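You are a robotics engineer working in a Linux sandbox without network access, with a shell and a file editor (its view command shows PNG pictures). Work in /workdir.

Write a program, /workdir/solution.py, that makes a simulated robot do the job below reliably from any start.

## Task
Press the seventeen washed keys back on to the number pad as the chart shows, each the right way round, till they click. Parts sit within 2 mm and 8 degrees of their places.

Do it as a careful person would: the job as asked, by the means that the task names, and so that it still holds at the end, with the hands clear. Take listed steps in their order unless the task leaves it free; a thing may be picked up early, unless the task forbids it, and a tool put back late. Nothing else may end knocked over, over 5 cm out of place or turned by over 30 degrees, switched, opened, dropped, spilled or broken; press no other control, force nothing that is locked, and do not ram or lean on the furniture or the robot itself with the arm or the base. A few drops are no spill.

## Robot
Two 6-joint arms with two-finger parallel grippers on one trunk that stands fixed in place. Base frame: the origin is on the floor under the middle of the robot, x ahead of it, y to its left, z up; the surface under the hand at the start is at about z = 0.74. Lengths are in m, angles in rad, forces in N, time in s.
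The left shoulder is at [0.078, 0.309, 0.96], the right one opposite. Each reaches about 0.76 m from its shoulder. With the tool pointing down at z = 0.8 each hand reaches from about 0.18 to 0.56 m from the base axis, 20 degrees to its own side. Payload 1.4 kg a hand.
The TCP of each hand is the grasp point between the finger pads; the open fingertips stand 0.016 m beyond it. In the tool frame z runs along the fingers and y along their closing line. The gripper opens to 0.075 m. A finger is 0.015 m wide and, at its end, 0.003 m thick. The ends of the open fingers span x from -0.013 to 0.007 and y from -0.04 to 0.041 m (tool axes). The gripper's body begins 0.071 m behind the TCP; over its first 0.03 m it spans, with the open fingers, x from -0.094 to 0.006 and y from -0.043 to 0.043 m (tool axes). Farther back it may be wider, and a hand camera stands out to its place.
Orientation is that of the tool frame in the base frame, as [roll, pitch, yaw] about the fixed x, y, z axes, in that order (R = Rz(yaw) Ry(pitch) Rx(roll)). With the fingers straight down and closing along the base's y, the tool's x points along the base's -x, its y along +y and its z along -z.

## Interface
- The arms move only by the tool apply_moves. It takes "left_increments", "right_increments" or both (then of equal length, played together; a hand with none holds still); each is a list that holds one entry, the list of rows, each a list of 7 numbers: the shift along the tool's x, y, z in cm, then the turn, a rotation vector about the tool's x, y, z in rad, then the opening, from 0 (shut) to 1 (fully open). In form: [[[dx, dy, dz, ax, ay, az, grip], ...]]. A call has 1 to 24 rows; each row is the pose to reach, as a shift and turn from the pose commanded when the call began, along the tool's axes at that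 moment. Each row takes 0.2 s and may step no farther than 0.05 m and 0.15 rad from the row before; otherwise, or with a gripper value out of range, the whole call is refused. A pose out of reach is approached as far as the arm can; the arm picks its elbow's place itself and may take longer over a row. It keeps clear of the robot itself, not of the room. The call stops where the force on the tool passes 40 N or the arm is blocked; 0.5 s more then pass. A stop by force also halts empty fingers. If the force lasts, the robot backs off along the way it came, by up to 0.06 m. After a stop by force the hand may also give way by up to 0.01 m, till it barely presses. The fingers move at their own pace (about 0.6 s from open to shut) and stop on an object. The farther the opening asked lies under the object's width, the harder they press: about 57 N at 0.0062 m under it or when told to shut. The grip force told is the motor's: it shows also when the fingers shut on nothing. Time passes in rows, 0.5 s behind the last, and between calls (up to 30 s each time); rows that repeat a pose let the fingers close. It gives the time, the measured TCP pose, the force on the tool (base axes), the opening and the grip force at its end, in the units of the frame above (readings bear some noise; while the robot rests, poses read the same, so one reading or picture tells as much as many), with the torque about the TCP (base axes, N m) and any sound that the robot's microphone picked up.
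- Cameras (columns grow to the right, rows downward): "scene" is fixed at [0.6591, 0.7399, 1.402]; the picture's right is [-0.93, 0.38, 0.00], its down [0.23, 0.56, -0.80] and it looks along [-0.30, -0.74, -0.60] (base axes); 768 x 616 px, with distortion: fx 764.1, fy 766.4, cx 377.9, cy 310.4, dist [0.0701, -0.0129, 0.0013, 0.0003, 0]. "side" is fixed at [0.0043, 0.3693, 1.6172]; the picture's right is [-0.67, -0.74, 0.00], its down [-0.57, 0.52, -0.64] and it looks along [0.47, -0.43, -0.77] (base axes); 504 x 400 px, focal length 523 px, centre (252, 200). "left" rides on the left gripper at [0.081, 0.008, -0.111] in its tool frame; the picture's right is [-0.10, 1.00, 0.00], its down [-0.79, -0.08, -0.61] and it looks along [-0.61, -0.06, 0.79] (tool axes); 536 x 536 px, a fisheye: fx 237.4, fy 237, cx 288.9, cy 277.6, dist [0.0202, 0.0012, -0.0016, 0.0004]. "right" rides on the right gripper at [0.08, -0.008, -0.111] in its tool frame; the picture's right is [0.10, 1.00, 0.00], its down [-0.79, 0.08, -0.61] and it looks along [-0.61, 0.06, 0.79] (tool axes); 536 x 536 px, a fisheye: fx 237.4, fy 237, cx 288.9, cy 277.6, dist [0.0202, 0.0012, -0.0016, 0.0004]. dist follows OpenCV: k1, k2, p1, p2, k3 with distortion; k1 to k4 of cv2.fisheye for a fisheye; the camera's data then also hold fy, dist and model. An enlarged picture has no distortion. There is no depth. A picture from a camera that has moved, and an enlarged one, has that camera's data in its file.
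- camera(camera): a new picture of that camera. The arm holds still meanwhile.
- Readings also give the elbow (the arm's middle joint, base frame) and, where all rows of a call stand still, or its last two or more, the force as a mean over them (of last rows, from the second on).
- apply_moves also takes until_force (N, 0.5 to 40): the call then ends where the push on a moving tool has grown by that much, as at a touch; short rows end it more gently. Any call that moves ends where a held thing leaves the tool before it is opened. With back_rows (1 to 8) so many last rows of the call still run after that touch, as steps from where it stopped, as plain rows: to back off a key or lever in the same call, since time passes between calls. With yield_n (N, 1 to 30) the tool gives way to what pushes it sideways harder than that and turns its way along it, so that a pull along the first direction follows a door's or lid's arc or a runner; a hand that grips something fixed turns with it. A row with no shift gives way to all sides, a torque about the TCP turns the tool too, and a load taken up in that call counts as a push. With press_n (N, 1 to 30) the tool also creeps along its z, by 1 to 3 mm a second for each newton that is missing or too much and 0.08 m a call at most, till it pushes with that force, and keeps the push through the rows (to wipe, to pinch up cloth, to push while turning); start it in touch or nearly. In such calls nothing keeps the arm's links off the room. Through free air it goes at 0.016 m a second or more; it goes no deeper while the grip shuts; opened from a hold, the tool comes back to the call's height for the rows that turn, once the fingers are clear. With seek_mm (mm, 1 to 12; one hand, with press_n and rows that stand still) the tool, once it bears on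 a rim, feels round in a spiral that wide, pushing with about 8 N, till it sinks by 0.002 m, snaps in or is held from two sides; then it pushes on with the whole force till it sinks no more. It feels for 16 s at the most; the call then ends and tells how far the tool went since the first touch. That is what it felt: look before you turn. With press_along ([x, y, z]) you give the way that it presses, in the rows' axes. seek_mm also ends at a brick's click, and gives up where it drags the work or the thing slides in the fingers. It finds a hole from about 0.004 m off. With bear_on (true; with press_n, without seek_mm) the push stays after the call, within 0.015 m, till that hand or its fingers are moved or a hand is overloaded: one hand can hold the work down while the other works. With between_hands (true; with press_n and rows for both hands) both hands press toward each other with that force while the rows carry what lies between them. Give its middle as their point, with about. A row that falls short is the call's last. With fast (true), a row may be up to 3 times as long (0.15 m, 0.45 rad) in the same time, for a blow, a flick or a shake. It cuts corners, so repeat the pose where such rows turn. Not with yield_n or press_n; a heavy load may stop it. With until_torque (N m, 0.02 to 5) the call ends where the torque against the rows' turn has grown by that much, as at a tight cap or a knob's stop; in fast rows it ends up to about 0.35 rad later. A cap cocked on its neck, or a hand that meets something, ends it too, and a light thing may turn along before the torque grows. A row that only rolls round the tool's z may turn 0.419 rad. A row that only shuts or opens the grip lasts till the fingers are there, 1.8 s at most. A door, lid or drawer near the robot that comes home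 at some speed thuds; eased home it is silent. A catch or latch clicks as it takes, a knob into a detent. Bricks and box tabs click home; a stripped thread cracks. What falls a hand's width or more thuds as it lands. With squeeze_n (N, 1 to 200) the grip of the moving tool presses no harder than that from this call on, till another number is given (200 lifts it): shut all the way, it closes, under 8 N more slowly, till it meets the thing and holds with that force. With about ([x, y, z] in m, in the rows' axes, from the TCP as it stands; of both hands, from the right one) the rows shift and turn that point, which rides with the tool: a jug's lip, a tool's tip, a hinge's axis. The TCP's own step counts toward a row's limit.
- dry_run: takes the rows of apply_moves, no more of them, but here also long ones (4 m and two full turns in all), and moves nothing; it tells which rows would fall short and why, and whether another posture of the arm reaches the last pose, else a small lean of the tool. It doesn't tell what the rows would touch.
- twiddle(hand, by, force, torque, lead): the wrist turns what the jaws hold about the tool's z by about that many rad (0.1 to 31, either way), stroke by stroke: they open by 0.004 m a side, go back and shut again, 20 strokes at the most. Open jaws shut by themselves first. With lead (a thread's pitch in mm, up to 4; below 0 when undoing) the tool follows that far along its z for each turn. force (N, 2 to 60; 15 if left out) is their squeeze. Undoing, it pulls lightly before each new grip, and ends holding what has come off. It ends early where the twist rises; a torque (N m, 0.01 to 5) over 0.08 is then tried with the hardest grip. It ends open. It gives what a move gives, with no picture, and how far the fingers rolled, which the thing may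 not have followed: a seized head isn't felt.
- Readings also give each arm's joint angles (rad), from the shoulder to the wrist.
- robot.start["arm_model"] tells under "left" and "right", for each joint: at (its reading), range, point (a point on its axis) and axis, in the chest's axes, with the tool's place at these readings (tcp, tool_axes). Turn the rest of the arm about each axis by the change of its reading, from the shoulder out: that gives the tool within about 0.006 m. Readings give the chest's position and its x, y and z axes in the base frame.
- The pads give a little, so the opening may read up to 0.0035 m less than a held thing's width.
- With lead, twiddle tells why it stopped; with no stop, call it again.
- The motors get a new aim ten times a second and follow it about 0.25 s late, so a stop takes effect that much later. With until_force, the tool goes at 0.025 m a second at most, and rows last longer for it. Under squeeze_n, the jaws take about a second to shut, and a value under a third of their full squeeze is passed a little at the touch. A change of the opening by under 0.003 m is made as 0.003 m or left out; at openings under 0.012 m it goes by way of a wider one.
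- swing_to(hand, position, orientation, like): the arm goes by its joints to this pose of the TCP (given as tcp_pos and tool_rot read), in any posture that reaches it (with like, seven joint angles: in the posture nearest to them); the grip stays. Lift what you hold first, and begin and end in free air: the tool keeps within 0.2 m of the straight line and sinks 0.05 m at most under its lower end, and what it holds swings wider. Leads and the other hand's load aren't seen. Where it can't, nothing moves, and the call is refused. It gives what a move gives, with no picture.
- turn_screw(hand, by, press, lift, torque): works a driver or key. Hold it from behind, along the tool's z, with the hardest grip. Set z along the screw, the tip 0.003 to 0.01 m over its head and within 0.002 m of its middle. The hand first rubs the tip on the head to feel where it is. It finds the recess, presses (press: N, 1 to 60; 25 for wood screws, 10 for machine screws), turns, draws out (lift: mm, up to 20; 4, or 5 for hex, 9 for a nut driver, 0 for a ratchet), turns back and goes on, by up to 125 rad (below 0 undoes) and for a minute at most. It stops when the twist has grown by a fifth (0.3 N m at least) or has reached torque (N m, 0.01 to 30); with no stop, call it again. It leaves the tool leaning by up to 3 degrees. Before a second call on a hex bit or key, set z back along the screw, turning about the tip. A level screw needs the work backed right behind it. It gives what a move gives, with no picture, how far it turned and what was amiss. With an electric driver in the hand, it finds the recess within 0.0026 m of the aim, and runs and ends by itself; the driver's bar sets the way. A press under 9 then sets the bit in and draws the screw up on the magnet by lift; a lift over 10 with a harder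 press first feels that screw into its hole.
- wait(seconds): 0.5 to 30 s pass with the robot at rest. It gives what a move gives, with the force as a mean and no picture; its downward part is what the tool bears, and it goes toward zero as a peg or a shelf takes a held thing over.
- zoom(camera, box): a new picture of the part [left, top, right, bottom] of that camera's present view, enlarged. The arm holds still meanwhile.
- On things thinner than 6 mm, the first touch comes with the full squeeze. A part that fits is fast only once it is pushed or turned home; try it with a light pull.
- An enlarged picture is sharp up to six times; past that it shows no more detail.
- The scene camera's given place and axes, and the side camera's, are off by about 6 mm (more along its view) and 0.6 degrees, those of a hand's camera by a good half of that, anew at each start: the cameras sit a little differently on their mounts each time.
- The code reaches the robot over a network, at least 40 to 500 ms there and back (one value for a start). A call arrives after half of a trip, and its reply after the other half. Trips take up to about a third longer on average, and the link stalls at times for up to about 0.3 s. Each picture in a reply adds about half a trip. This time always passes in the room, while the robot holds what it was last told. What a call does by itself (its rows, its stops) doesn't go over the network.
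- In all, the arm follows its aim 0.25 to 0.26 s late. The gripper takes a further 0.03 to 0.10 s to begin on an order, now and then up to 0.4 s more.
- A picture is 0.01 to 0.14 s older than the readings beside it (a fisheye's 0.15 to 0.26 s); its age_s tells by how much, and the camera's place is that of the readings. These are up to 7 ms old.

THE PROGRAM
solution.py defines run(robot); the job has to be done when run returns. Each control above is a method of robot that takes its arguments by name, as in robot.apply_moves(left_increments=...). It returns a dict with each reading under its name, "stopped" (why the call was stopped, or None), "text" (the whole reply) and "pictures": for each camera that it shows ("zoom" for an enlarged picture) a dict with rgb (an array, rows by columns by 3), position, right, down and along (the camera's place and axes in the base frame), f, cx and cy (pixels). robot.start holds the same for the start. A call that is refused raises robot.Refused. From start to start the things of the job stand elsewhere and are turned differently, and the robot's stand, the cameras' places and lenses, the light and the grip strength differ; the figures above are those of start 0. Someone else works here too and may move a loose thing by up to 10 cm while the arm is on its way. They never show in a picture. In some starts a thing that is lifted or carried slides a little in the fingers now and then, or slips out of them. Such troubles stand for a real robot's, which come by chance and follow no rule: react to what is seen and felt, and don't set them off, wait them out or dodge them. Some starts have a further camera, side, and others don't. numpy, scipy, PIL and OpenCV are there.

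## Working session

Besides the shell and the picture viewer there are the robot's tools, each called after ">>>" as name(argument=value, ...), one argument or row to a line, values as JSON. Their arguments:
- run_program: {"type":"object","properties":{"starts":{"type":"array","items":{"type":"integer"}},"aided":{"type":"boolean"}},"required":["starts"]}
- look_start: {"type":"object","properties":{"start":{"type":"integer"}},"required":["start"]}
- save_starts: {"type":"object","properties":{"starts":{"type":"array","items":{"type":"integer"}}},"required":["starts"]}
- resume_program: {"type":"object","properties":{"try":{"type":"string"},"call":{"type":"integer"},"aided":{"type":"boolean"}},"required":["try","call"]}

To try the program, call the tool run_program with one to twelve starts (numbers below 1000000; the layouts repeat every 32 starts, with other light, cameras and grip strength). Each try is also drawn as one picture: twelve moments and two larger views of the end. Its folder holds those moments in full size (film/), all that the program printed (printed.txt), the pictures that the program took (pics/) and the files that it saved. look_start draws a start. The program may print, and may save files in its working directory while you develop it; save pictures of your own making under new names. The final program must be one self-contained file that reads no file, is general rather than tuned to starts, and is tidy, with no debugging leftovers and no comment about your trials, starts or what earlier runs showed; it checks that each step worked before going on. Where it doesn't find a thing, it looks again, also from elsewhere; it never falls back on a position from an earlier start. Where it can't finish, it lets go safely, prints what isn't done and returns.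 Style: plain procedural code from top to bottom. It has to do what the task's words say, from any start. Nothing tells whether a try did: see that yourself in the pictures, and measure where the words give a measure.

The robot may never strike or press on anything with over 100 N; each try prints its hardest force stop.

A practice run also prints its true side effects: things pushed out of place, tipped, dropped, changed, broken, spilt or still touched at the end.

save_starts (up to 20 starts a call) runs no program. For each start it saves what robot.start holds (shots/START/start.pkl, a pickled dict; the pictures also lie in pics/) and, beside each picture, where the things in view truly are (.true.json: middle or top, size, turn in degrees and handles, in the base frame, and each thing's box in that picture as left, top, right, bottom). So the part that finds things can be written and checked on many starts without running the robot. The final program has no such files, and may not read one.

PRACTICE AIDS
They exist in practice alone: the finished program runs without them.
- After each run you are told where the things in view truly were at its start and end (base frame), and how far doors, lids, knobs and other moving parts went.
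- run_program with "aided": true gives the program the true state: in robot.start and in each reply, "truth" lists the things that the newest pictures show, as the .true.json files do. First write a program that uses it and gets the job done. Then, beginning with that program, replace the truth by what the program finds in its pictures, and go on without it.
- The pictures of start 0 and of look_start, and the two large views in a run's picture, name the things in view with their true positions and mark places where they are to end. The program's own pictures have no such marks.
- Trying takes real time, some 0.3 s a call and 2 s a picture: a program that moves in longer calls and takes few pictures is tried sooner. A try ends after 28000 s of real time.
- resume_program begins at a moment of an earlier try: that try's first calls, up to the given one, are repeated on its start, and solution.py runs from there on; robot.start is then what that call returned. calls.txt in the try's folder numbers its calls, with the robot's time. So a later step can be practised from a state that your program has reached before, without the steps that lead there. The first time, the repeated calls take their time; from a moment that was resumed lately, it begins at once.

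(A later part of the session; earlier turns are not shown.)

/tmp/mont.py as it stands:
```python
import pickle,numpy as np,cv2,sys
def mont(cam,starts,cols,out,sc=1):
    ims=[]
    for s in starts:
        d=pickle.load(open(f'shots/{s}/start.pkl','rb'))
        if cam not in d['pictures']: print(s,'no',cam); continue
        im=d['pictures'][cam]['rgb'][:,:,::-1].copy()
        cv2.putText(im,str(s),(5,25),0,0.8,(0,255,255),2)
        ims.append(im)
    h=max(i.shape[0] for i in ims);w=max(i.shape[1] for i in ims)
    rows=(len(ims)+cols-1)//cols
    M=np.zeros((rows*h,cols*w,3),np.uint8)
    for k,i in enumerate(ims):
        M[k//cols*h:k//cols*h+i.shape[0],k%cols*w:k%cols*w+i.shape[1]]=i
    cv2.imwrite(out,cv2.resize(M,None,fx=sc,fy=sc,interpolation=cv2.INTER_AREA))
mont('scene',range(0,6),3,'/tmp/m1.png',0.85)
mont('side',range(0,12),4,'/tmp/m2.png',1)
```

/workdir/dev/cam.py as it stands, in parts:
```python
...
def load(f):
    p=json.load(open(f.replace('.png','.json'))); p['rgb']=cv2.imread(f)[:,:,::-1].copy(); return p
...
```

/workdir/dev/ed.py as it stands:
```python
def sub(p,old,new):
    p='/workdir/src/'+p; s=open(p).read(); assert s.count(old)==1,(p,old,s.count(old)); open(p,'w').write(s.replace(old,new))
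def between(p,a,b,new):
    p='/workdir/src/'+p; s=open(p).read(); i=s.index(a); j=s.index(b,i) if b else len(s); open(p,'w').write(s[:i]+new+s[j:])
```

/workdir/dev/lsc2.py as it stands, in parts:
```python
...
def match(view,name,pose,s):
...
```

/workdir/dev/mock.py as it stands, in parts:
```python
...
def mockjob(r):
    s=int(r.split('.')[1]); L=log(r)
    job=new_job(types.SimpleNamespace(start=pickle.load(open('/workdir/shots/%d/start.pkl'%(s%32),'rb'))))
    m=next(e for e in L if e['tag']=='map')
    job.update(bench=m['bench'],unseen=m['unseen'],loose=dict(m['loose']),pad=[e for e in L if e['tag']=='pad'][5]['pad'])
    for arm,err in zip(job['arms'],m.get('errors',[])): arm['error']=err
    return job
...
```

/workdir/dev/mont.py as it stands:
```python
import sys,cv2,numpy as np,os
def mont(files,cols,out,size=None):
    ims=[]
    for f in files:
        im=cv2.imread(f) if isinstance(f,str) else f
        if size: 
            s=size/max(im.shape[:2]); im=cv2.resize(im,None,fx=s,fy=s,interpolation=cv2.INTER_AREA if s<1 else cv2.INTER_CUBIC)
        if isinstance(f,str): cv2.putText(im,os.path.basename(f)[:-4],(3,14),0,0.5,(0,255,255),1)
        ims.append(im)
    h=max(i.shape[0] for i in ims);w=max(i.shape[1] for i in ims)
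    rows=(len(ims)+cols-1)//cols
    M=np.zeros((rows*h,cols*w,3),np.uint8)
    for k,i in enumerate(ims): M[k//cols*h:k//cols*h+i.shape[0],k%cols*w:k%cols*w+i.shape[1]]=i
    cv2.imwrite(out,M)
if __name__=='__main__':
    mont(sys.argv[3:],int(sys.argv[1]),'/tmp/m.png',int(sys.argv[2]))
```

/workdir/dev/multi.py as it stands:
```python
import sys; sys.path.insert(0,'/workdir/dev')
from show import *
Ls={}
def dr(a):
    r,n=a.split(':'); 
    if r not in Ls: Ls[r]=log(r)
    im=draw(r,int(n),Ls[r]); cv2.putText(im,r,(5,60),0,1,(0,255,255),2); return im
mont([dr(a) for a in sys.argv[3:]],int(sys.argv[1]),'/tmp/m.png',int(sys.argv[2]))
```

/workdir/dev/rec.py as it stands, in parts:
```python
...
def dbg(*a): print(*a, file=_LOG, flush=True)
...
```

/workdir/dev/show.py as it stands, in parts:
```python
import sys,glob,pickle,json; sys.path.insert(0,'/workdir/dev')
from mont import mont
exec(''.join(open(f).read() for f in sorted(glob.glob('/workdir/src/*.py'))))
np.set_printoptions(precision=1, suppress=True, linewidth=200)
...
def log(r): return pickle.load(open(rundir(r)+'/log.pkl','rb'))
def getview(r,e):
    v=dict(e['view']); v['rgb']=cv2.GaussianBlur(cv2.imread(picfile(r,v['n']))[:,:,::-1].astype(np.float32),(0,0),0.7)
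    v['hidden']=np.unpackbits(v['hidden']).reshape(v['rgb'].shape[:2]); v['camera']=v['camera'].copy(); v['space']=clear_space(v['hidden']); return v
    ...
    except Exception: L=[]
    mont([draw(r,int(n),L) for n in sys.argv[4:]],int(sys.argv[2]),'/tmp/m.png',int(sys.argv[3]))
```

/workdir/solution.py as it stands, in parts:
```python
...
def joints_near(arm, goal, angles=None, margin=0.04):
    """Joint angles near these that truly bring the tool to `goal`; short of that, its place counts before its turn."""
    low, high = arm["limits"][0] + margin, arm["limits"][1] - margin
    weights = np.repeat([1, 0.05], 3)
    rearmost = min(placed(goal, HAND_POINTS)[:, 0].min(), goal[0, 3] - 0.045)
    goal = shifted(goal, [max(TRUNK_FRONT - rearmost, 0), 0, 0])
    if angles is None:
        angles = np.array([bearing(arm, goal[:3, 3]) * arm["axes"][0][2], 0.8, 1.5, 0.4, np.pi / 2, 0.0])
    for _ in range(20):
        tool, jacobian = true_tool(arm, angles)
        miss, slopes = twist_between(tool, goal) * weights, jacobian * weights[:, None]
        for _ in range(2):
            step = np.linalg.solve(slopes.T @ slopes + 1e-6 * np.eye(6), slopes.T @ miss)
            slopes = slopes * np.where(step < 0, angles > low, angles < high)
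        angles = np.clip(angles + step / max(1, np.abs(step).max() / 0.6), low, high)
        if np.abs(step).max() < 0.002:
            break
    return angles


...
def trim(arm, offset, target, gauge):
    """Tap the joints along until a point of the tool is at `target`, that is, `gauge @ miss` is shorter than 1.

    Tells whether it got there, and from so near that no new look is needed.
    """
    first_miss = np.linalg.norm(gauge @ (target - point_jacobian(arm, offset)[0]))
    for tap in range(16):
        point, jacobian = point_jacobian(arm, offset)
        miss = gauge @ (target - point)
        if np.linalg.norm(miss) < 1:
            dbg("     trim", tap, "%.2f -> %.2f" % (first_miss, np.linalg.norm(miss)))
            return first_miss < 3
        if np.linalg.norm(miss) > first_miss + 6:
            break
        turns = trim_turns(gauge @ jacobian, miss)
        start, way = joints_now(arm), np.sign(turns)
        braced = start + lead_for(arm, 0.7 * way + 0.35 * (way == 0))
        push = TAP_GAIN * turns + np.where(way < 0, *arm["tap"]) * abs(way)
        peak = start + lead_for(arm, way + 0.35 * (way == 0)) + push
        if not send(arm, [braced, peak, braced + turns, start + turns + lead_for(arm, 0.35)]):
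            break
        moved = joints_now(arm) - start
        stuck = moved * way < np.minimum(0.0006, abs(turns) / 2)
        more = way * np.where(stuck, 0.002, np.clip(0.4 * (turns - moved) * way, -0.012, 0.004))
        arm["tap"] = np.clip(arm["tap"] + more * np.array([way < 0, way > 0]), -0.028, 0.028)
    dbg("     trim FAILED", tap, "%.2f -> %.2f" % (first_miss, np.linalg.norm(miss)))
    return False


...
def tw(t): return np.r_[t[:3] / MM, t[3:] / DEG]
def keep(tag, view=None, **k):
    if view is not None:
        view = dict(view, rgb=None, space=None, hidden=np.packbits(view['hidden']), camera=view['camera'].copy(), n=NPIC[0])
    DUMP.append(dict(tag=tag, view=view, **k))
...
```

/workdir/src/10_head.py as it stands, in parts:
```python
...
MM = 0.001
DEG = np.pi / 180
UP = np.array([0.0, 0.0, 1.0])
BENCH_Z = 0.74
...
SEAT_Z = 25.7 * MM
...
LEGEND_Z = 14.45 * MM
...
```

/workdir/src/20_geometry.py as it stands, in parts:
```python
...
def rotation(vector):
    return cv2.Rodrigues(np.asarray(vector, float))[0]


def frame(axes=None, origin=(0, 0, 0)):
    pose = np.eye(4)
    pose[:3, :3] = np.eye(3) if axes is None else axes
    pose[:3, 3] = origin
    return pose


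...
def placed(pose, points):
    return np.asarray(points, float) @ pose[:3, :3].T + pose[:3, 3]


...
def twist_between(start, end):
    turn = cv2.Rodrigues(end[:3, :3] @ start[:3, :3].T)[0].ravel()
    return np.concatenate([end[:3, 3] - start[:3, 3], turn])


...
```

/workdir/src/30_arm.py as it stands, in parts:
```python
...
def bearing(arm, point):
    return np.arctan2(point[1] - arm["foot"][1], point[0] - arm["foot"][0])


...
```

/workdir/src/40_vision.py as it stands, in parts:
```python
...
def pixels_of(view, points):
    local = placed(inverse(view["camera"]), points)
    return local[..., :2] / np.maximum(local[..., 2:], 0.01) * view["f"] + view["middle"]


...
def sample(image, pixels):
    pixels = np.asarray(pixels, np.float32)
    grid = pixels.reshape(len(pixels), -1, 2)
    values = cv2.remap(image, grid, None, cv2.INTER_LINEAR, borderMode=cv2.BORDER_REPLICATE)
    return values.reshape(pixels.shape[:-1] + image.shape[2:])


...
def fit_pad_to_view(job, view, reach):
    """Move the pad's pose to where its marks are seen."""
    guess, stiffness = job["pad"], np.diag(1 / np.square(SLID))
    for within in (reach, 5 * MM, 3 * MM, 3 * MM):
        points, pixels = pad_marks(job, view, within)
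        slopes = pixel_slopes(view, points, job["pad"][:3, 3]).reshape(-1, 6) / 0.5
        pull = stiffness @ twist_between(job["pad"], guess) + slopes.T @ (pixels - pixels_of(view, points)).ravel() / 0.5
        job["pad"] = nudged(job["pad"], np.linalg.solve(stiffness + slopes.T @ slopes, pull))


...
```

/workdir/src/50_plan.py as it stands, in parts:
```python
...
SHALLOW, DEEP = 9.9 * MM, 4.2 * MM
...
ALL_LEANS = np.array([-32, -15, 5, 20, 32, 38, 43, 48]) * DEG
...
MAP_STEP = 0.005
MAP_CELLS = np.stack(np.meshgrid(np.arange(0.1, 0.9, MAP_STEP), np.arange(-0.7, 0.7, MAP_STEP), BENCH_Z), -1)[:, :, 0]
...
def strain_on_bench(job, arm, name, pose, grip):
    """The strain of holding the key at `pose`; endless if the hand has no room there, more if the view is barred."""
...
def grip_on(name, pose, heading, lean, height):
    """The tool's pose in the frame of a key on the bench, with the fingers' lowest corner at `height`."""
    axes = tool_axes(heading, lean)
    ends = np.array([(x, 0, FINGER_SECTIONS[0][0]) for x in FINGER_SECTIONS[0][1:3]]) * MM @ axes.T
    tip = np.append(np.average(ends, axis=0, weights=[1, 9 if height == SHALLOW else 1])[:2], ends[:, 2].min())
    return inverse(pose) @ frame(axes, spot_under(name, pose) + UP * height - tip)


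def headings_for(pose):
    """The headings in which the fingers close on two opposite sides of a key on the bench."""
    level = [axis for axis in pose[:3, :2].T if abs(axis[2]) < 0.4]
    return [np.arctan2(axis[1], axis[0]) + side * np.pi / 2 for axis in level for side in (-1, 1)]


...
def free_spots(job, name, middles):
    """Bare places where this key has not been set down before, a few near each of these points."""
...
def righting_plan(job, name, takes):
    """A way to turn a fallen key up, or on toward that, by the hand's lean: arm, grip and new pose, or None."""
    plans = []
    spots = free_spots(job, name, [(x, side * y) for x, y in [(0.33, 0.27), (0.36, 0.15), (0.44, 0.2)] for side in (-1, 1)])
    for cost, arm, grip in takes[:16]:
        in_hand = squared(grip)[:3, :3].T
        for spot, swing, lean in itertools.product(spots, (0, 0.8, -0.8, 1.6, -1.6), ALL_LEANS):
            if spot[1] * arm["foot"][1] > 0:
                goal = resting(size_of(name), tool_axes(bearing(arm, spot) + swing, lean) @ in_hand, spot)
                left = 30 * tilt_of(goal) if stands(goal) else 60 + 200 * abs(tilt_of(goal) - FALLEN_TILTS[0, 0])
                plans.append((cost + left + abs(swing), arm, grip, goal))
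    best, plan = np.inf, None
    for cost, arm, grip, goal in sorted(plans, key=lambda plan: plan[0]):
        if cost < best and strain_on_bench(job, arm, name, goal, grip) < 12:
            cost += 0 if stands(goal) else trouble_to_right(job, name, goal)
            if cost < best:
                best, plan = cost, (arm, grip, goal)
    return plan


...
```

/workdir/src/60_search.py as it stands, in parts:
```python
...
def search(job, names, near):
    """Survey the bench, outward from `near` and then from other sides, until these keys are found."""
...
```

```bash
cd /workdir; python dev/story.py 30 | grep "SLIP\|>>\|NOPLAN\|moved\|FORCE\| P" | cut -c1-230; cat > dev/final.py <<'E'
import glob,re,ast,builtins,collections
parts=[]
for f in sorted(glob.glob('/workdir/src/*.py')):
    lines=[l for l in open(f).read().split('\n') if not re.match(r'\s*(dbg|keep)\(',l) and not l.endswith('# dbg')]
    parts.append('\n'.join(lines).strip('\n'))
text=parts[0]+'\n\n'+'\n\n\n'.join(parts[1:])+'\n'
text=text.replace('for tap in range','for _ in range')
open('/workdir/final.py','w').write(text)
tree=ast.parse(text)
for w in ('dbg','keep(','NPIC','DUMP','CALLS','tw(','imwrite','open(','truth','.last'):
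    if w in text: print('LEFT',w)
for i,l in enumerate(text.split('\n'),1):
    if len(l)>120: print('LONG',i,len(l),l[:60])
    if l!=l.rstrip(): print('TRAIL',i)
loads=collections.Counter(n.id for n in ast.walk(tree) if isinstance(n,ast.Name) and isinstance(n.ctx,ast.Load))
top=set()
for n in tree.body:
    if isinstance(n,ast.FunctionDef): top.add(n.name)
    elif isinstance(n,(ast.Import,ast.ImportFrom)): top|={a.asname or a.name for a in n.names}
    elif isinstance(n,ast.Assign): top|={m.id for t in n.targets for m in ast.walk(t) if isinstance(m,ast.Name)}
print('unused top',sorted(t for t in top if not loads[t]))
for fn in tree.body:
    if isinstance(fn,ast.FunctionDef):
        st={n.id for n in ast.walk(fn) if isinstance(n,ast.Name) and isinstance(n.ctx,ast.Store)}|{n.arg for n in ast.walk(fn) if isinstance(n,ast.arg)}|{n.name for n in ast.walk(fn) if isinstance(n,ast.FunctionDef) and n is not fn}
        ld={n.id for n in ast.walk(fn) if isinstance(n,ast.Name) and isinstance(n.ctx,ast.Load)}
        if st-ld-{'_'}: print('unused in',fn.name,st-ld-{'_'})
        if ld-st-top-set(dir(builtins)): print('UNDEFINED in',fn.name,ld-st-top-set(dir(builtins)))
        if st&top: print('shadows in',fn.name,st&top)
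print(text.count('\n'),'lines')
E
python dev/final.py; sed -n 50,66p final.py | cut -c1-125; tail -c 700 src/15_legends.py
```

```text
170 Num / x aside@86 x - SLIP aside@99 chg104- -(t106) chg115- - 7 8r 8 9 4r 4 5r 5 6 aside@207 6 +r + 1 2 3 aside@258 SLIP 3 0 Delr Del Enter
174 Num aside@69 Num / xr x -r - aside@113 - SLIP aside@122 P- 7 aside@130 7 8 aside@147 8 9 4r 4 5 6 +r + 1 2 3 0 Del Enter
LONG 934 121         pull = stiffness @ twist_between(job["pad"], guess) 
LONG 1183 124     spots = free_spots(job, name, [(x, side * y) for x, y in
unused top ['run']
1818 lines
# The point between the fingertips' corners that are lowest when the hand leans forward.
PINCH = np.array([6, 0, 16]) * MM
FULL_GAP = 0.075

# Outlines of the printed legends in tenths of a mm from the middle of the key's top; "|" begins a new loop.
FIGURE_BAR = "-30,-55 30,-55 30,-44 -30,-44"
LEGENDS = {
    "0": "-3,51 -14,48 -21,40 -25,27 -26,8 -24,-5 -19,-16 -12,-23 0,-25 12,-22 20,-14 24,0 25,19 23,33 17,44 9,50 | "
         "-3,41 2,40 7,38 9,33 11,24 9,-4 6,-11 1,-14 -5,-13 -9,-10 -12,3 -11,30 -8,38",
    "1": "-5,51 -24,38 -24,28 -8,38 -6,38 -5,-13 -7,-14 -24,-15 -25,-24 26,-25 27,-24 27,-15 11,-15 9,-13 9,51",
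    "2": "-16,48 -24,41 -27,33 -26,30 -13,29 -9,38 -5,40 0,40 5,39 7,36 9,27 3,18 -15,3 -23,-7 -28,-15 -28,-25 "
         "24,-25 24,-13 -10,-13 -5,-5 14,10 20,18 24,27 24,35 21,42 14,48 6,51 -7,51",
    "3": "-3,52 -13,50 -20,46 -24,40 -27,32 -13,31 -9,38 -3,40 2,40 7,37 9,32 8,25 2,20 -8,19 -9,9 3,7 8,5 11,0 "
         "10,-9 5,-13 -2,-14 -9,-11 -14,-3 -27,-4 -28,-6 -24,-15 -18,-21 -9,-25 2,-25 10,-24 17,-21 21,-17 24,-12 "
         "26,-2 24,5 18,10 9,14 16,17 20,21 23,26 24,32 22,41 16,47 8,51",
    "4": "17,52 2,50 -30,0 -30,-7 -28,-10 4,-10 6,-12 5,-23 8,-26 19,-25 19,-11 28,-10 30,-8 30,0 27,1 22,1 19,3 "
         "19,50 | 5,35 5,2 3,1 -17,2 -17,4 3,35",
           "13,7 18,8 23,5 25,-1 23,-2 10,-2 | 43,27 42,25 42,-24 50,-25 51,-23 51,25 50,27",
    "Enter": "-32,16 -55,15 -55,-14 -31,-14 -31,-10 -47,-10 -49,-8 -48,-1 -34,-1 -33,1 -34,3 -48,4 -49,11 -47,12 "
             "-33,12 -32,13 | -8,9 -15,9 -19,6 -21,9 -25,9 -25,-14 -20,-13 -19,2 -15,5 -12,4 -10,2 -10,-13 -5,-13 "
             "-5,4 | 5,15 1,9 -1,9 -1,7 2,4 2,-12 5,-14 10,-14 12,-12 7,-8 7,3 8,5 11,6 12,8 8,10 7,14 | 24,10 20,8 "
             "17,5 15,2 15,-5 19,-12 22,-14 27,-15 32,-13 35,-9 31,-8 28,-11 25,-11 22,-9 21,-5 35,-4 36,0 33,7 "
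             "29,9 | 21,2 23,5 26,6 29,5 30,1 29,0 23,0 | 53,10 50,10 48,7 45,9 41,8 41,-12 42,-14 47,-13 47,1 50,5 "
             "54,6",
}
```

```bash
cd /workdir && python - <<'E'
import sys; sys.path.insert(0,'/workdir/dev')
from ed import sub, between
sub('40_vision.py','''        pull = stiffness @ twist_between(job["pad"], guess) + slopes.T @ (pixels - pixels_of(view, points)).ravel() / 0.5
''','''        misses = (pixels - pixels_of(view, points)).ravel() / 0.5
        pull = stiffness @ twist_between(job["pad"], guess) + slopes.T @ misses
''')
sub('50_plan.py','''    spots = free_spots(job, name, [(x, side * y) for x, y in [(0.33, 0.27), (0.36, 0.15), (0.44, 0.2)] for side in (-1, 1)])
''','''    handy = [(x, side * y) for x, y in [(0.33, 0.27), (0.36, 0.15), (0.44, 0.2)] for side in (-1, 1)]
    spots = free_spots(job, name, handy)
''')
E
python dev/final.py; cat > dev/ends.py <<'E'
import sys,re; sys.path.insert(0,'/workdir/dev')
from show import *
ims=[]
for run in sys.argv[1:]:
  for d in sorted(glob.glob('/workdir/runs/%03d_*'%int(run))):
    r='%s.%s'%(run,d.split('start')[1]); e=[e for e in log(r) if e['tag']=='pad'][-1]; v=getview(r,e)
    g=placed(e['pad'],np.stack(np.meshgrid(np.arange(-42,42,.5)*MM,np.arange(62,-52,-.5)*MM,SEAT_Z+LEGEND_Z),-1)[:,:,0])
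    im=sample(v['rgb'],pixels_of(v,g))[...,::-1]; im=(im*255/im.max()).astype(np.uint8).copy(); cv2.putText(im,r,(5,18),0,.6,(0,255,255),2); ims.append(im)
while len(ims)%9: ims.append(ims[0]*0)
cv2.imwrite('/tmp/m.png',np.vstack([np.hstack(ims[i:i+9]) for i in range(0,len(ims),9)]))
E
python dev/ends.py 28 29 30; python dev/story.py 26 69 | tail -3 | cut -c1-250; grep -n "FORCED\|CHANGE" runs/026_start69/dbg.txt | tail -8 | cut -c1-140
```

```text
unused top ['run']
1820 lines
69 Num /r / x -r - 7 8r 8 unseen@106 8 9 4 5r 5 
   DROP 5@146 chg149 scoop151:18 5 6 +r + 1 
   DROP 1@191 chg194- chg247- chg301 scoop303:0 chg305 scoop307:0 chg309 scoop311:1 2 3 0 Del Enter
241:FORCED DROP 5 146
245:  CHANGE 149 [2610] [-26.6 -20.2  27.5] ('right', array([0. , 4.5, 3. ]))
326:FORCED DROP 1 191
330:  CHANGE 194 [] True None
338:  CHANGE 247 [] True None
347:  CHANGE 301 [1333] [-43.8 -15.2  27.5] ('right', array([1.2, 4.4, 3. ]))
351:  CHANGE 305 [1372] [-48.6 -11.8  27.5] ('right', array([-4.5, -0. ,  3. ]))
355:  CHANGE 309 [1425] [-50.4 -10.9  27.5] ('right', array([-4.5, -0. ,  3. ]))
```

View /tmp/m.png

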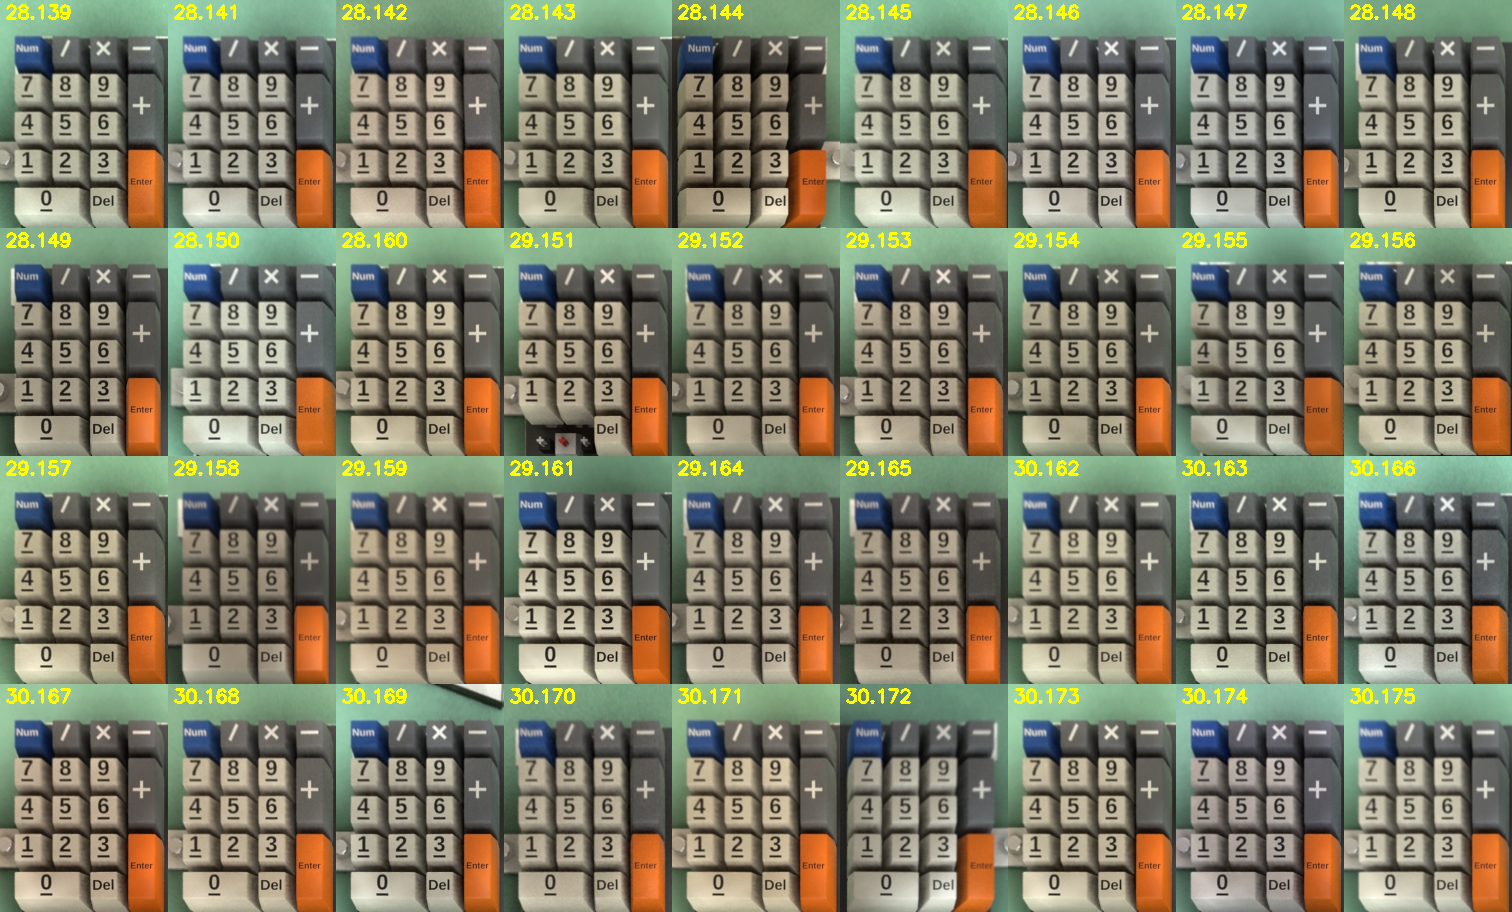

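```bash
cd /workdir && for d in runs/02[89]_* runs/030_*; do echo -n "$(grep -c 'press.*snap' $d/dbg.txt) "; done; echo; sed -n 200,202p runs/030_start162/calls.txt | cut -c1-200; sed -n 326,337p runs/026_start69/dbg.txt | cut -c1-110; python dev/multi.py 4 450 26.69:192 26.69:193 26.69:194 26.69:302; cat dev/x2.py
```

```text
17 17 17 17 17 17 17 17 17 17 17 17 16 17 17 17 17 17 17 17 17 17 17 17 17 17 17 17 17 17 17 17 17 17 17 17 
200 431.2 s apply_moves
201 432.7 s apply_moves
202 434.2 s apply_moves
FORCED DROP 1 191
  SET ASIDE 1 0.0
   check 192 {'1': inf}
   check 193 {'1': inf}
  CHANGE 194 [] True None
  read 196 - 0.63 0.30 [533.7 -56.9 741.1] 0
  read 214 - 0.65 0.12 [523.9 -57.5 738.7] -110
  fallen 214 (1, 1) 0.26 [531.2 -53.9 747.2] 105
  read 229 Enter 0.48 0.35 [ 546.7 -192.2  739. ] -89
  read 242 - 0.59 0.07 [ 658.1 -831.1  740.6] -67
  fallen 242 (1, 1) 0.27 [ 645.2 -843.7  751.7] 105
   check 246 {'1': inf}

_seat_key = seat_key
_DROPPED = set(); _RNG = []
def seat_key(job, arm, name, grip):
    if not _RNG: _RNG.append(np.random.default_rng(int(abs(arm["robot"].start['left_tcp_pos'][0]) * 1e4)))
    rng = _RNG[0]
    if name not in _DROPPED:
        _DROPPED.add(name)
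        if rng.random() < 0.2:
            tool = shifted(seat_of(job, name) @ inverse(arm["held"]), [rng.uniform(-0.025, 0.01), rng.uniform(-0.02, 0.02), rng.uniform(0.02, 0.035)])
            travel(job, arm, tool)
            job["last seen"][name] = held_pose(arm)[:3, 3]
            set_gap(arm, 0.03); set_gap(arm, 0)
            dbg("FORCED DROP", name, NPIC[0])
            return False
    return _seat_key(job, arm, name, grip)
MAXCALLS = 2000
```

View /tmp/m.png

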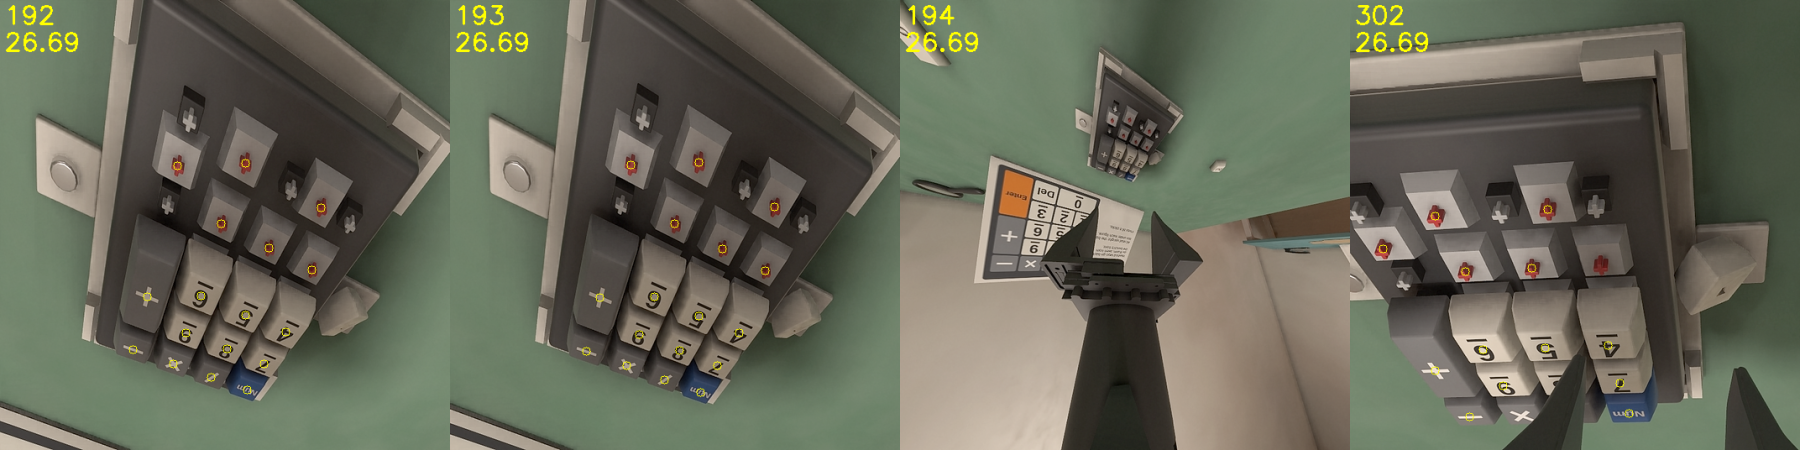

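```bash
cd /workdir && cat > dev/cover.py <<'E'
import sys; sys.path.insert(0,'/workdir/dev')
from mock import *
import show
show.dbg=lambda *a: None
job=mockjob(sys.argv[1]); job['loose']={}
print(job['pad'][:3,3]/MM)
for x in (0.79,0.76,0.73,0.70,0.66,0.32,0.29,0.26):
    row=''
    for y in np.arange(-0.56,0.57,0.08):
        ok=0
        for yaw in (0,22,45,67):
            pose=frame(rotation(UP*yaw*DEG),[x,y,BENCH_Z])
            ok+=any(strain_on_bench(job,arm,'5',pose,grip_on('5',pose,h+a*11*DEG,lean,DEEP))<np.inf for a in (0,2,-2) for arm in job['arms'] for h in headings_for(pose) if np.cos(h-bearing(arm,pose[:3,3]))>-0.3 for lean in ALL_LEANS[::-1])
        row+=' %d'%ok
    print(x,row,flush=True)
E
(timeout 560 python dev/cover.py 29.157 > /tmp/a.txt & timeout 560 python dev/cover.py 30.170 > /tmp/b.txt; wait); cat /tmp/a.txt /tmp/b.txt; python - <<'E'
import json,glob,numpy as np
P=[]
for s in range(32):
    T=json.load(open('/workdir/shots/%d/pics/000_scene.true.json'%s))['things']
    K=np.array([t['centre'] for t in T if 'key' in t['name']]); 
    d=np.linalg.norm(K[:,None]-K,axis=2)+np.eye(len(K))
    P.append([K[:,0].min(),K[:,0].max(),np.hypot(K[:,0]-.078,np.abs(K[:,1])-.309).max(),d.min()])
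print(np.sort(np.array(P),axis=0)[[0,1,2,-3,-2,-1]].round(3))
E
```

```text
[541.7  12.8 740. ]
0.79  0 0 0 0 0 0 0 0 0 0 0 0 0 0 0
0.76  0 0 0 0 0 0 0 0 0 0 0 0 0 0 0
0.73  0 0 0 0 4 3 0 0 0 0 0 0 4 0 0
0.7  0 0 0 0 4 4 4 0 3 4 0 0 4 4 0
0.66  0 4 3 0 4 4 4 3 4 4 4 4 4 4 0
0.32  0 0 0 0 0 0 0 0 0 0 0 0 0 0 0
0.29  0 0 0 0 0 0 0 0 0 1 0 0 0 0 0
0.26  0 0 3 4 4 4 4 4 4 4 4 4 3 0 0
[ 486.2 -131.3  740. ]
0.79  0 0 0 0 0 0 0 0 0 0 0 0 0 0 0
0.76  0 0 0 0 0 0 0 0 0 0 0 0 0 0 0
0.73  0 0 0 0 0 0 0 0 0 4 4 4 4 0 0
0.7  3 4 0 0 0 0 0 0 4 4 4 4 4 0 0
0.66  4 4 4 4 4 4 4 4 4 4 4 4 4 3 0
0.32  4 4 4 4 4 4 4 4 4 4 4 0 4 4 0
0.29  4 4 4 4 4 4 4 4 4 4 4 0 4 4 0
0.26  4 4 4 4 4 4 4 4 4 4 4 4 4 4 4
[[0.303 0.558 0.513 0.039]
 [0.304 0.564 0.515 0.04 ]
 [0.31  0.567 0.525 0.04 ]
 [0.387 0.685 0.622 0.059]
 [0.419 0.693 0.651 0.059]
 [0.431 0.731 0.667 0.063]]
```

```bash
cd /workdir && sed -i "s/job\['loose'\]={}/job['loose']={}; job['unseen']=job['unseen']*0/; s/(0.79,0.76,0.73,0.70,0.66,0.32,0.29,0.26)/(0.82,0.79,0.76,0.73,0.70,0.29)/" dev/cover.py; timeout 560 python dev/cover.py 29.157; python - <<'E'
import sys; sys.path.insert(0,'/workdir/dev')
from show import *
ims=[]
for r in ('29.157','30.170','30.172','30.169','29.154','28.146'):
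    m=next(e for e in log(r) if e['tag']=='map')
    im=np.dstack([m['bench']*90,(m['unseen']==0)*160,m['bench']*90]).astype(np.uint8)
    for p in list(m['loose'].values())+[m['pad']]: cv2.circle(im,tuple(int(v) for v in (p[:2,3]-MAP_CELLS[0,0,:2])/MAP_STEP),2,(0,0,255),-1)
    ims.append(cv2.resize(im.transpose(1,0,2)[::-1,::-1],None,fx=1.6,fy=1.6))
cv2.imwrite('/tmp/m.png',np.vstack([np.hstack(ims[:3]),np.hstack(ims[3:])]))
E
```

```text
[541.7  12.8 740. ]
0.82  0 0 0 0 0 0 0 0 0 0 0 0 0 0 0
0.79  0 0 0 0 0 0 0 0 0 0 0 0 0 0 0
0.76  0 0 0 0 0 0 0 0 0 0 0 0 0 0 0
0.73  0 0 4 4 4 3 0 0 0 4 4 4 4 0 0
0.7  3 4 4 4 4 4 4 0 3 4 4 4 4 4 3
0.29  4 4 4 4 4 4 4 4 4 4 4 4 4 4 4
```

View /tmp/m.png

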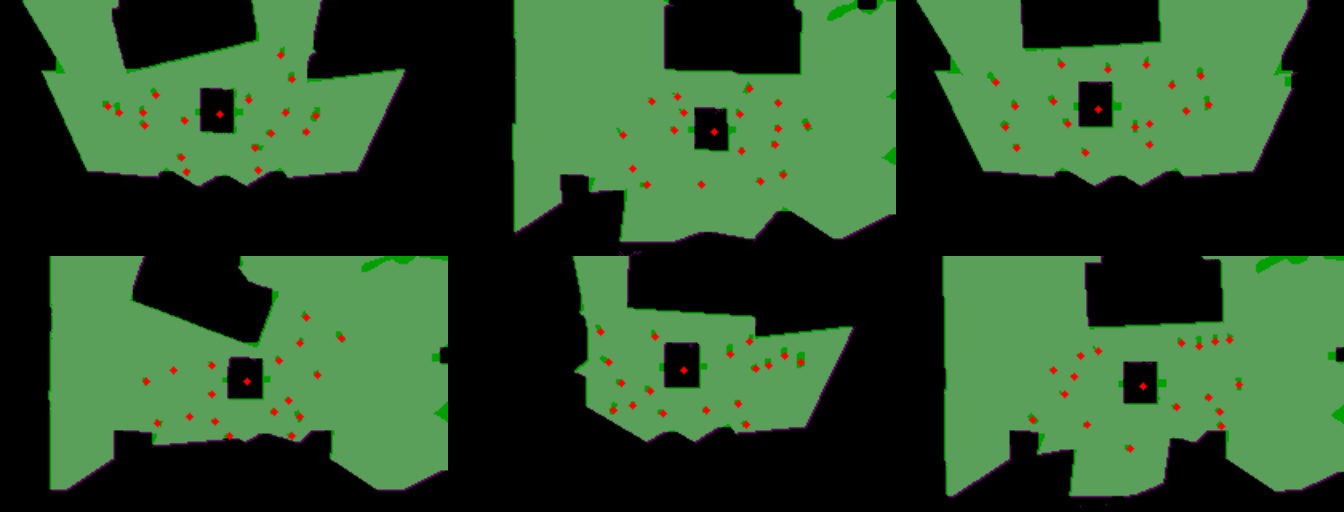

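```bash
cd /workdir && python - <<'E'
import re,glob,numpy as np
def reach(p): return np.hypot(p[0]-78,abs(p[1])-309)
for f in sorted(glob.glob('runs/02[2-9]*/dbg.txt')+glob.glob('runs/03*/dbg.txt')):
    last={};pend={}
    for l in open(f):
        w=l.split()
        m=re.search(r'\[([-\d. ]+)\]',l)
        if not w: continue
        if w[0]=='read' and float(w[3])>0.85 and float(w[4])>0.35:
            p=np.array(m.group(1).split(),float); 
            if w[2] in pend:
                q,yq=pend.pop(w[2]); print(f[5:-8],w[2],q[:2].round(),'->',p[:2].round(),'moved %.0f turned %.0f reach %.0f -> %.0f'%(np.linalg.norm(p-q),float(w[-1])-yq,reach(q),reach(p)))
            last[w[2]]=(p,float(w[-1]))
        if w[0]=='KEY': last[w[1]]=(np.array(m.group(1).split(),float),float(w[-2]))
        if w[0]=='see' and w[-1]=='True' and w[1] in last and f[5:8] not in('025','026'): pend[w[1]]=last[w[1]]
E
```

```text
022_start13 9 [ 629. -301.] -> [ 632. -293.] moved 22 turned 0 reach 551 -> 554
022_start14 - [541. 217.] -> [540. 220.] moved 9 turned 0 reach 472 -> 471
022_start15 x [366.  76.] -> [289. 112.] moved 85 turned -155 reach 370 -> 289
022_start5 8 [613.  52.] -> [613.  56.] moved 8 turned 0 reach 593 -> 592
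022_start5 8 [613.  56.] -> [613.  58.] moved 8 turned 0 reach 592 -> 591
022_start6 0 [ 620. -152.] -> [ 602. -126.] moved 33 turned 55 reach 564 -> 555
022_start8 7 [309. -60.] -> [308. -61.] moved 6 turned 0 reach 340 -> 338
022_start8 7 [308. -61.] -> [308. -61.] moved 7 turned 0 reach 338 -> 338
022_start8 7 [308. -61.] -> [306. -71.] moved 13 turned -11 reach 338 -> 329
022_start8 7 [306. -71.] -> [306. -72.] moved 7 turned 0 reach 329 -> 329
022_start8 7 [306. -72.] -> [306. -72.] moved 7 turned 0 reach 329 -> 329
022_start8 7 [306. -72.] -> [306. -72.] moved 8 turned 0 reach 329 -> 329
022_start8 7 [306. -72.] -> [306. -72.] moved 6 turned 0 reach 329 -> 329
022_start9 - [300.  63.] -> [298.  63.] moved 8 turned 0 reach 332 -> 330
022_start9 7 [ 395. -155.] -> [ 396. -154.] moved 9 turned 0 reach 352 -> 354
022_start9 7 [ 396. -154.] -> [ 396. -153.] moved 7 turned 0 reach 354 -> 354
022_start9 7 [ 396. -153.] -> [ 396. -154.] moved 7 turned 0 reach 354 -> 354
022_start9 7 [ 396. -154.] -> [ 396. -153.] moved 7 turned 0 reach 354 -> 354
022_start9 7 [ 396. -153.] -> [ 396. -154.] moved 7 turned 0 reach 354 -> 354
022_start9 7 [ 396. -154.] -> [ 396. -154.] moved 7 turned 0 reach 354 -> 354
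024_start17 4 [378.  -2.] -> [290.  14.] moved 89 turned 1 reach 429 -> 364
024_start17 + [395. 317.] -> [393. 308.] moved 10 turned -1 reach 317 -> 315
024_start18 - [356.  62.] -> [275.  48.] moved 82 turned 150 reach 372 -> 327
024_start21 Del [388. -15.] -> [469.  -9.] moved 81 turned 57 reach 427 -> 493
024_start22 + [569. 424.] -> [594. 350.] moved 78 turned 171 reach 504 -> 517
024_start24 Num [ 415. -288.] -> [ 354. -287.] moved 62 turned -2 reach 338 -> 277
024_start30 4 [ 582. -249.] -> [ 633. -213.] moved 63 turned -22 reach 507 -> 564
027_start131 Num [ 532. -207.] -> [ 471. -198.] moved 63 turned 21 reach 466 -> 408
027_start132 6 [450.  76.] -> [525.  39.] moved 85 turned -6 reach 439 -> 523
027_start133 - [398. -38.] -> [ 393. -103.] moved 65 turned -9 reach 419 -> 376
027_start135 + [378.   3.] -> [282.  -7.] moved 96 turned 0 reach 429 -> 365
027_start140 / [567. 328.] -> [604. 275.] moved 65 turned -1 reach 490 -> 527
028_start139 8 [586. 113.] -> [607.  22.] moved 93 turned 5 reach 545 -> 602
028_start141 Num [ 430. -313.] -> [ 380. -394.] moved 95 turned -1 reach 352 -> 314
028_start145 / [514. 279.] -> [522. 334.] moved 56 turned 181 reach 437 -> 444
028_start150 9 [380.  -4.] -> [356.  57.] moved 65 turned 9 reach 430 -> 375
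029_start153 / [552.  26.] -> [477.  72.] moved 88 turned 17 reach 552 -> 464
029_start158 / [617.   5.] -> [613. -69.] moved 74 turned -196 reach 619 -> 586
029_start164 Num [ 314. -263.] -> [ 376. -259.] moved 62 turned 25 reach 241 -> 302
030_start166 + [378.   2.] -> [298. -31.] moved 87 turned 192 reach 429 -> 355
030_start169 + [397.   3.] -> [393. -58.] moved 62 turned -1 reach 442 -> 402
```

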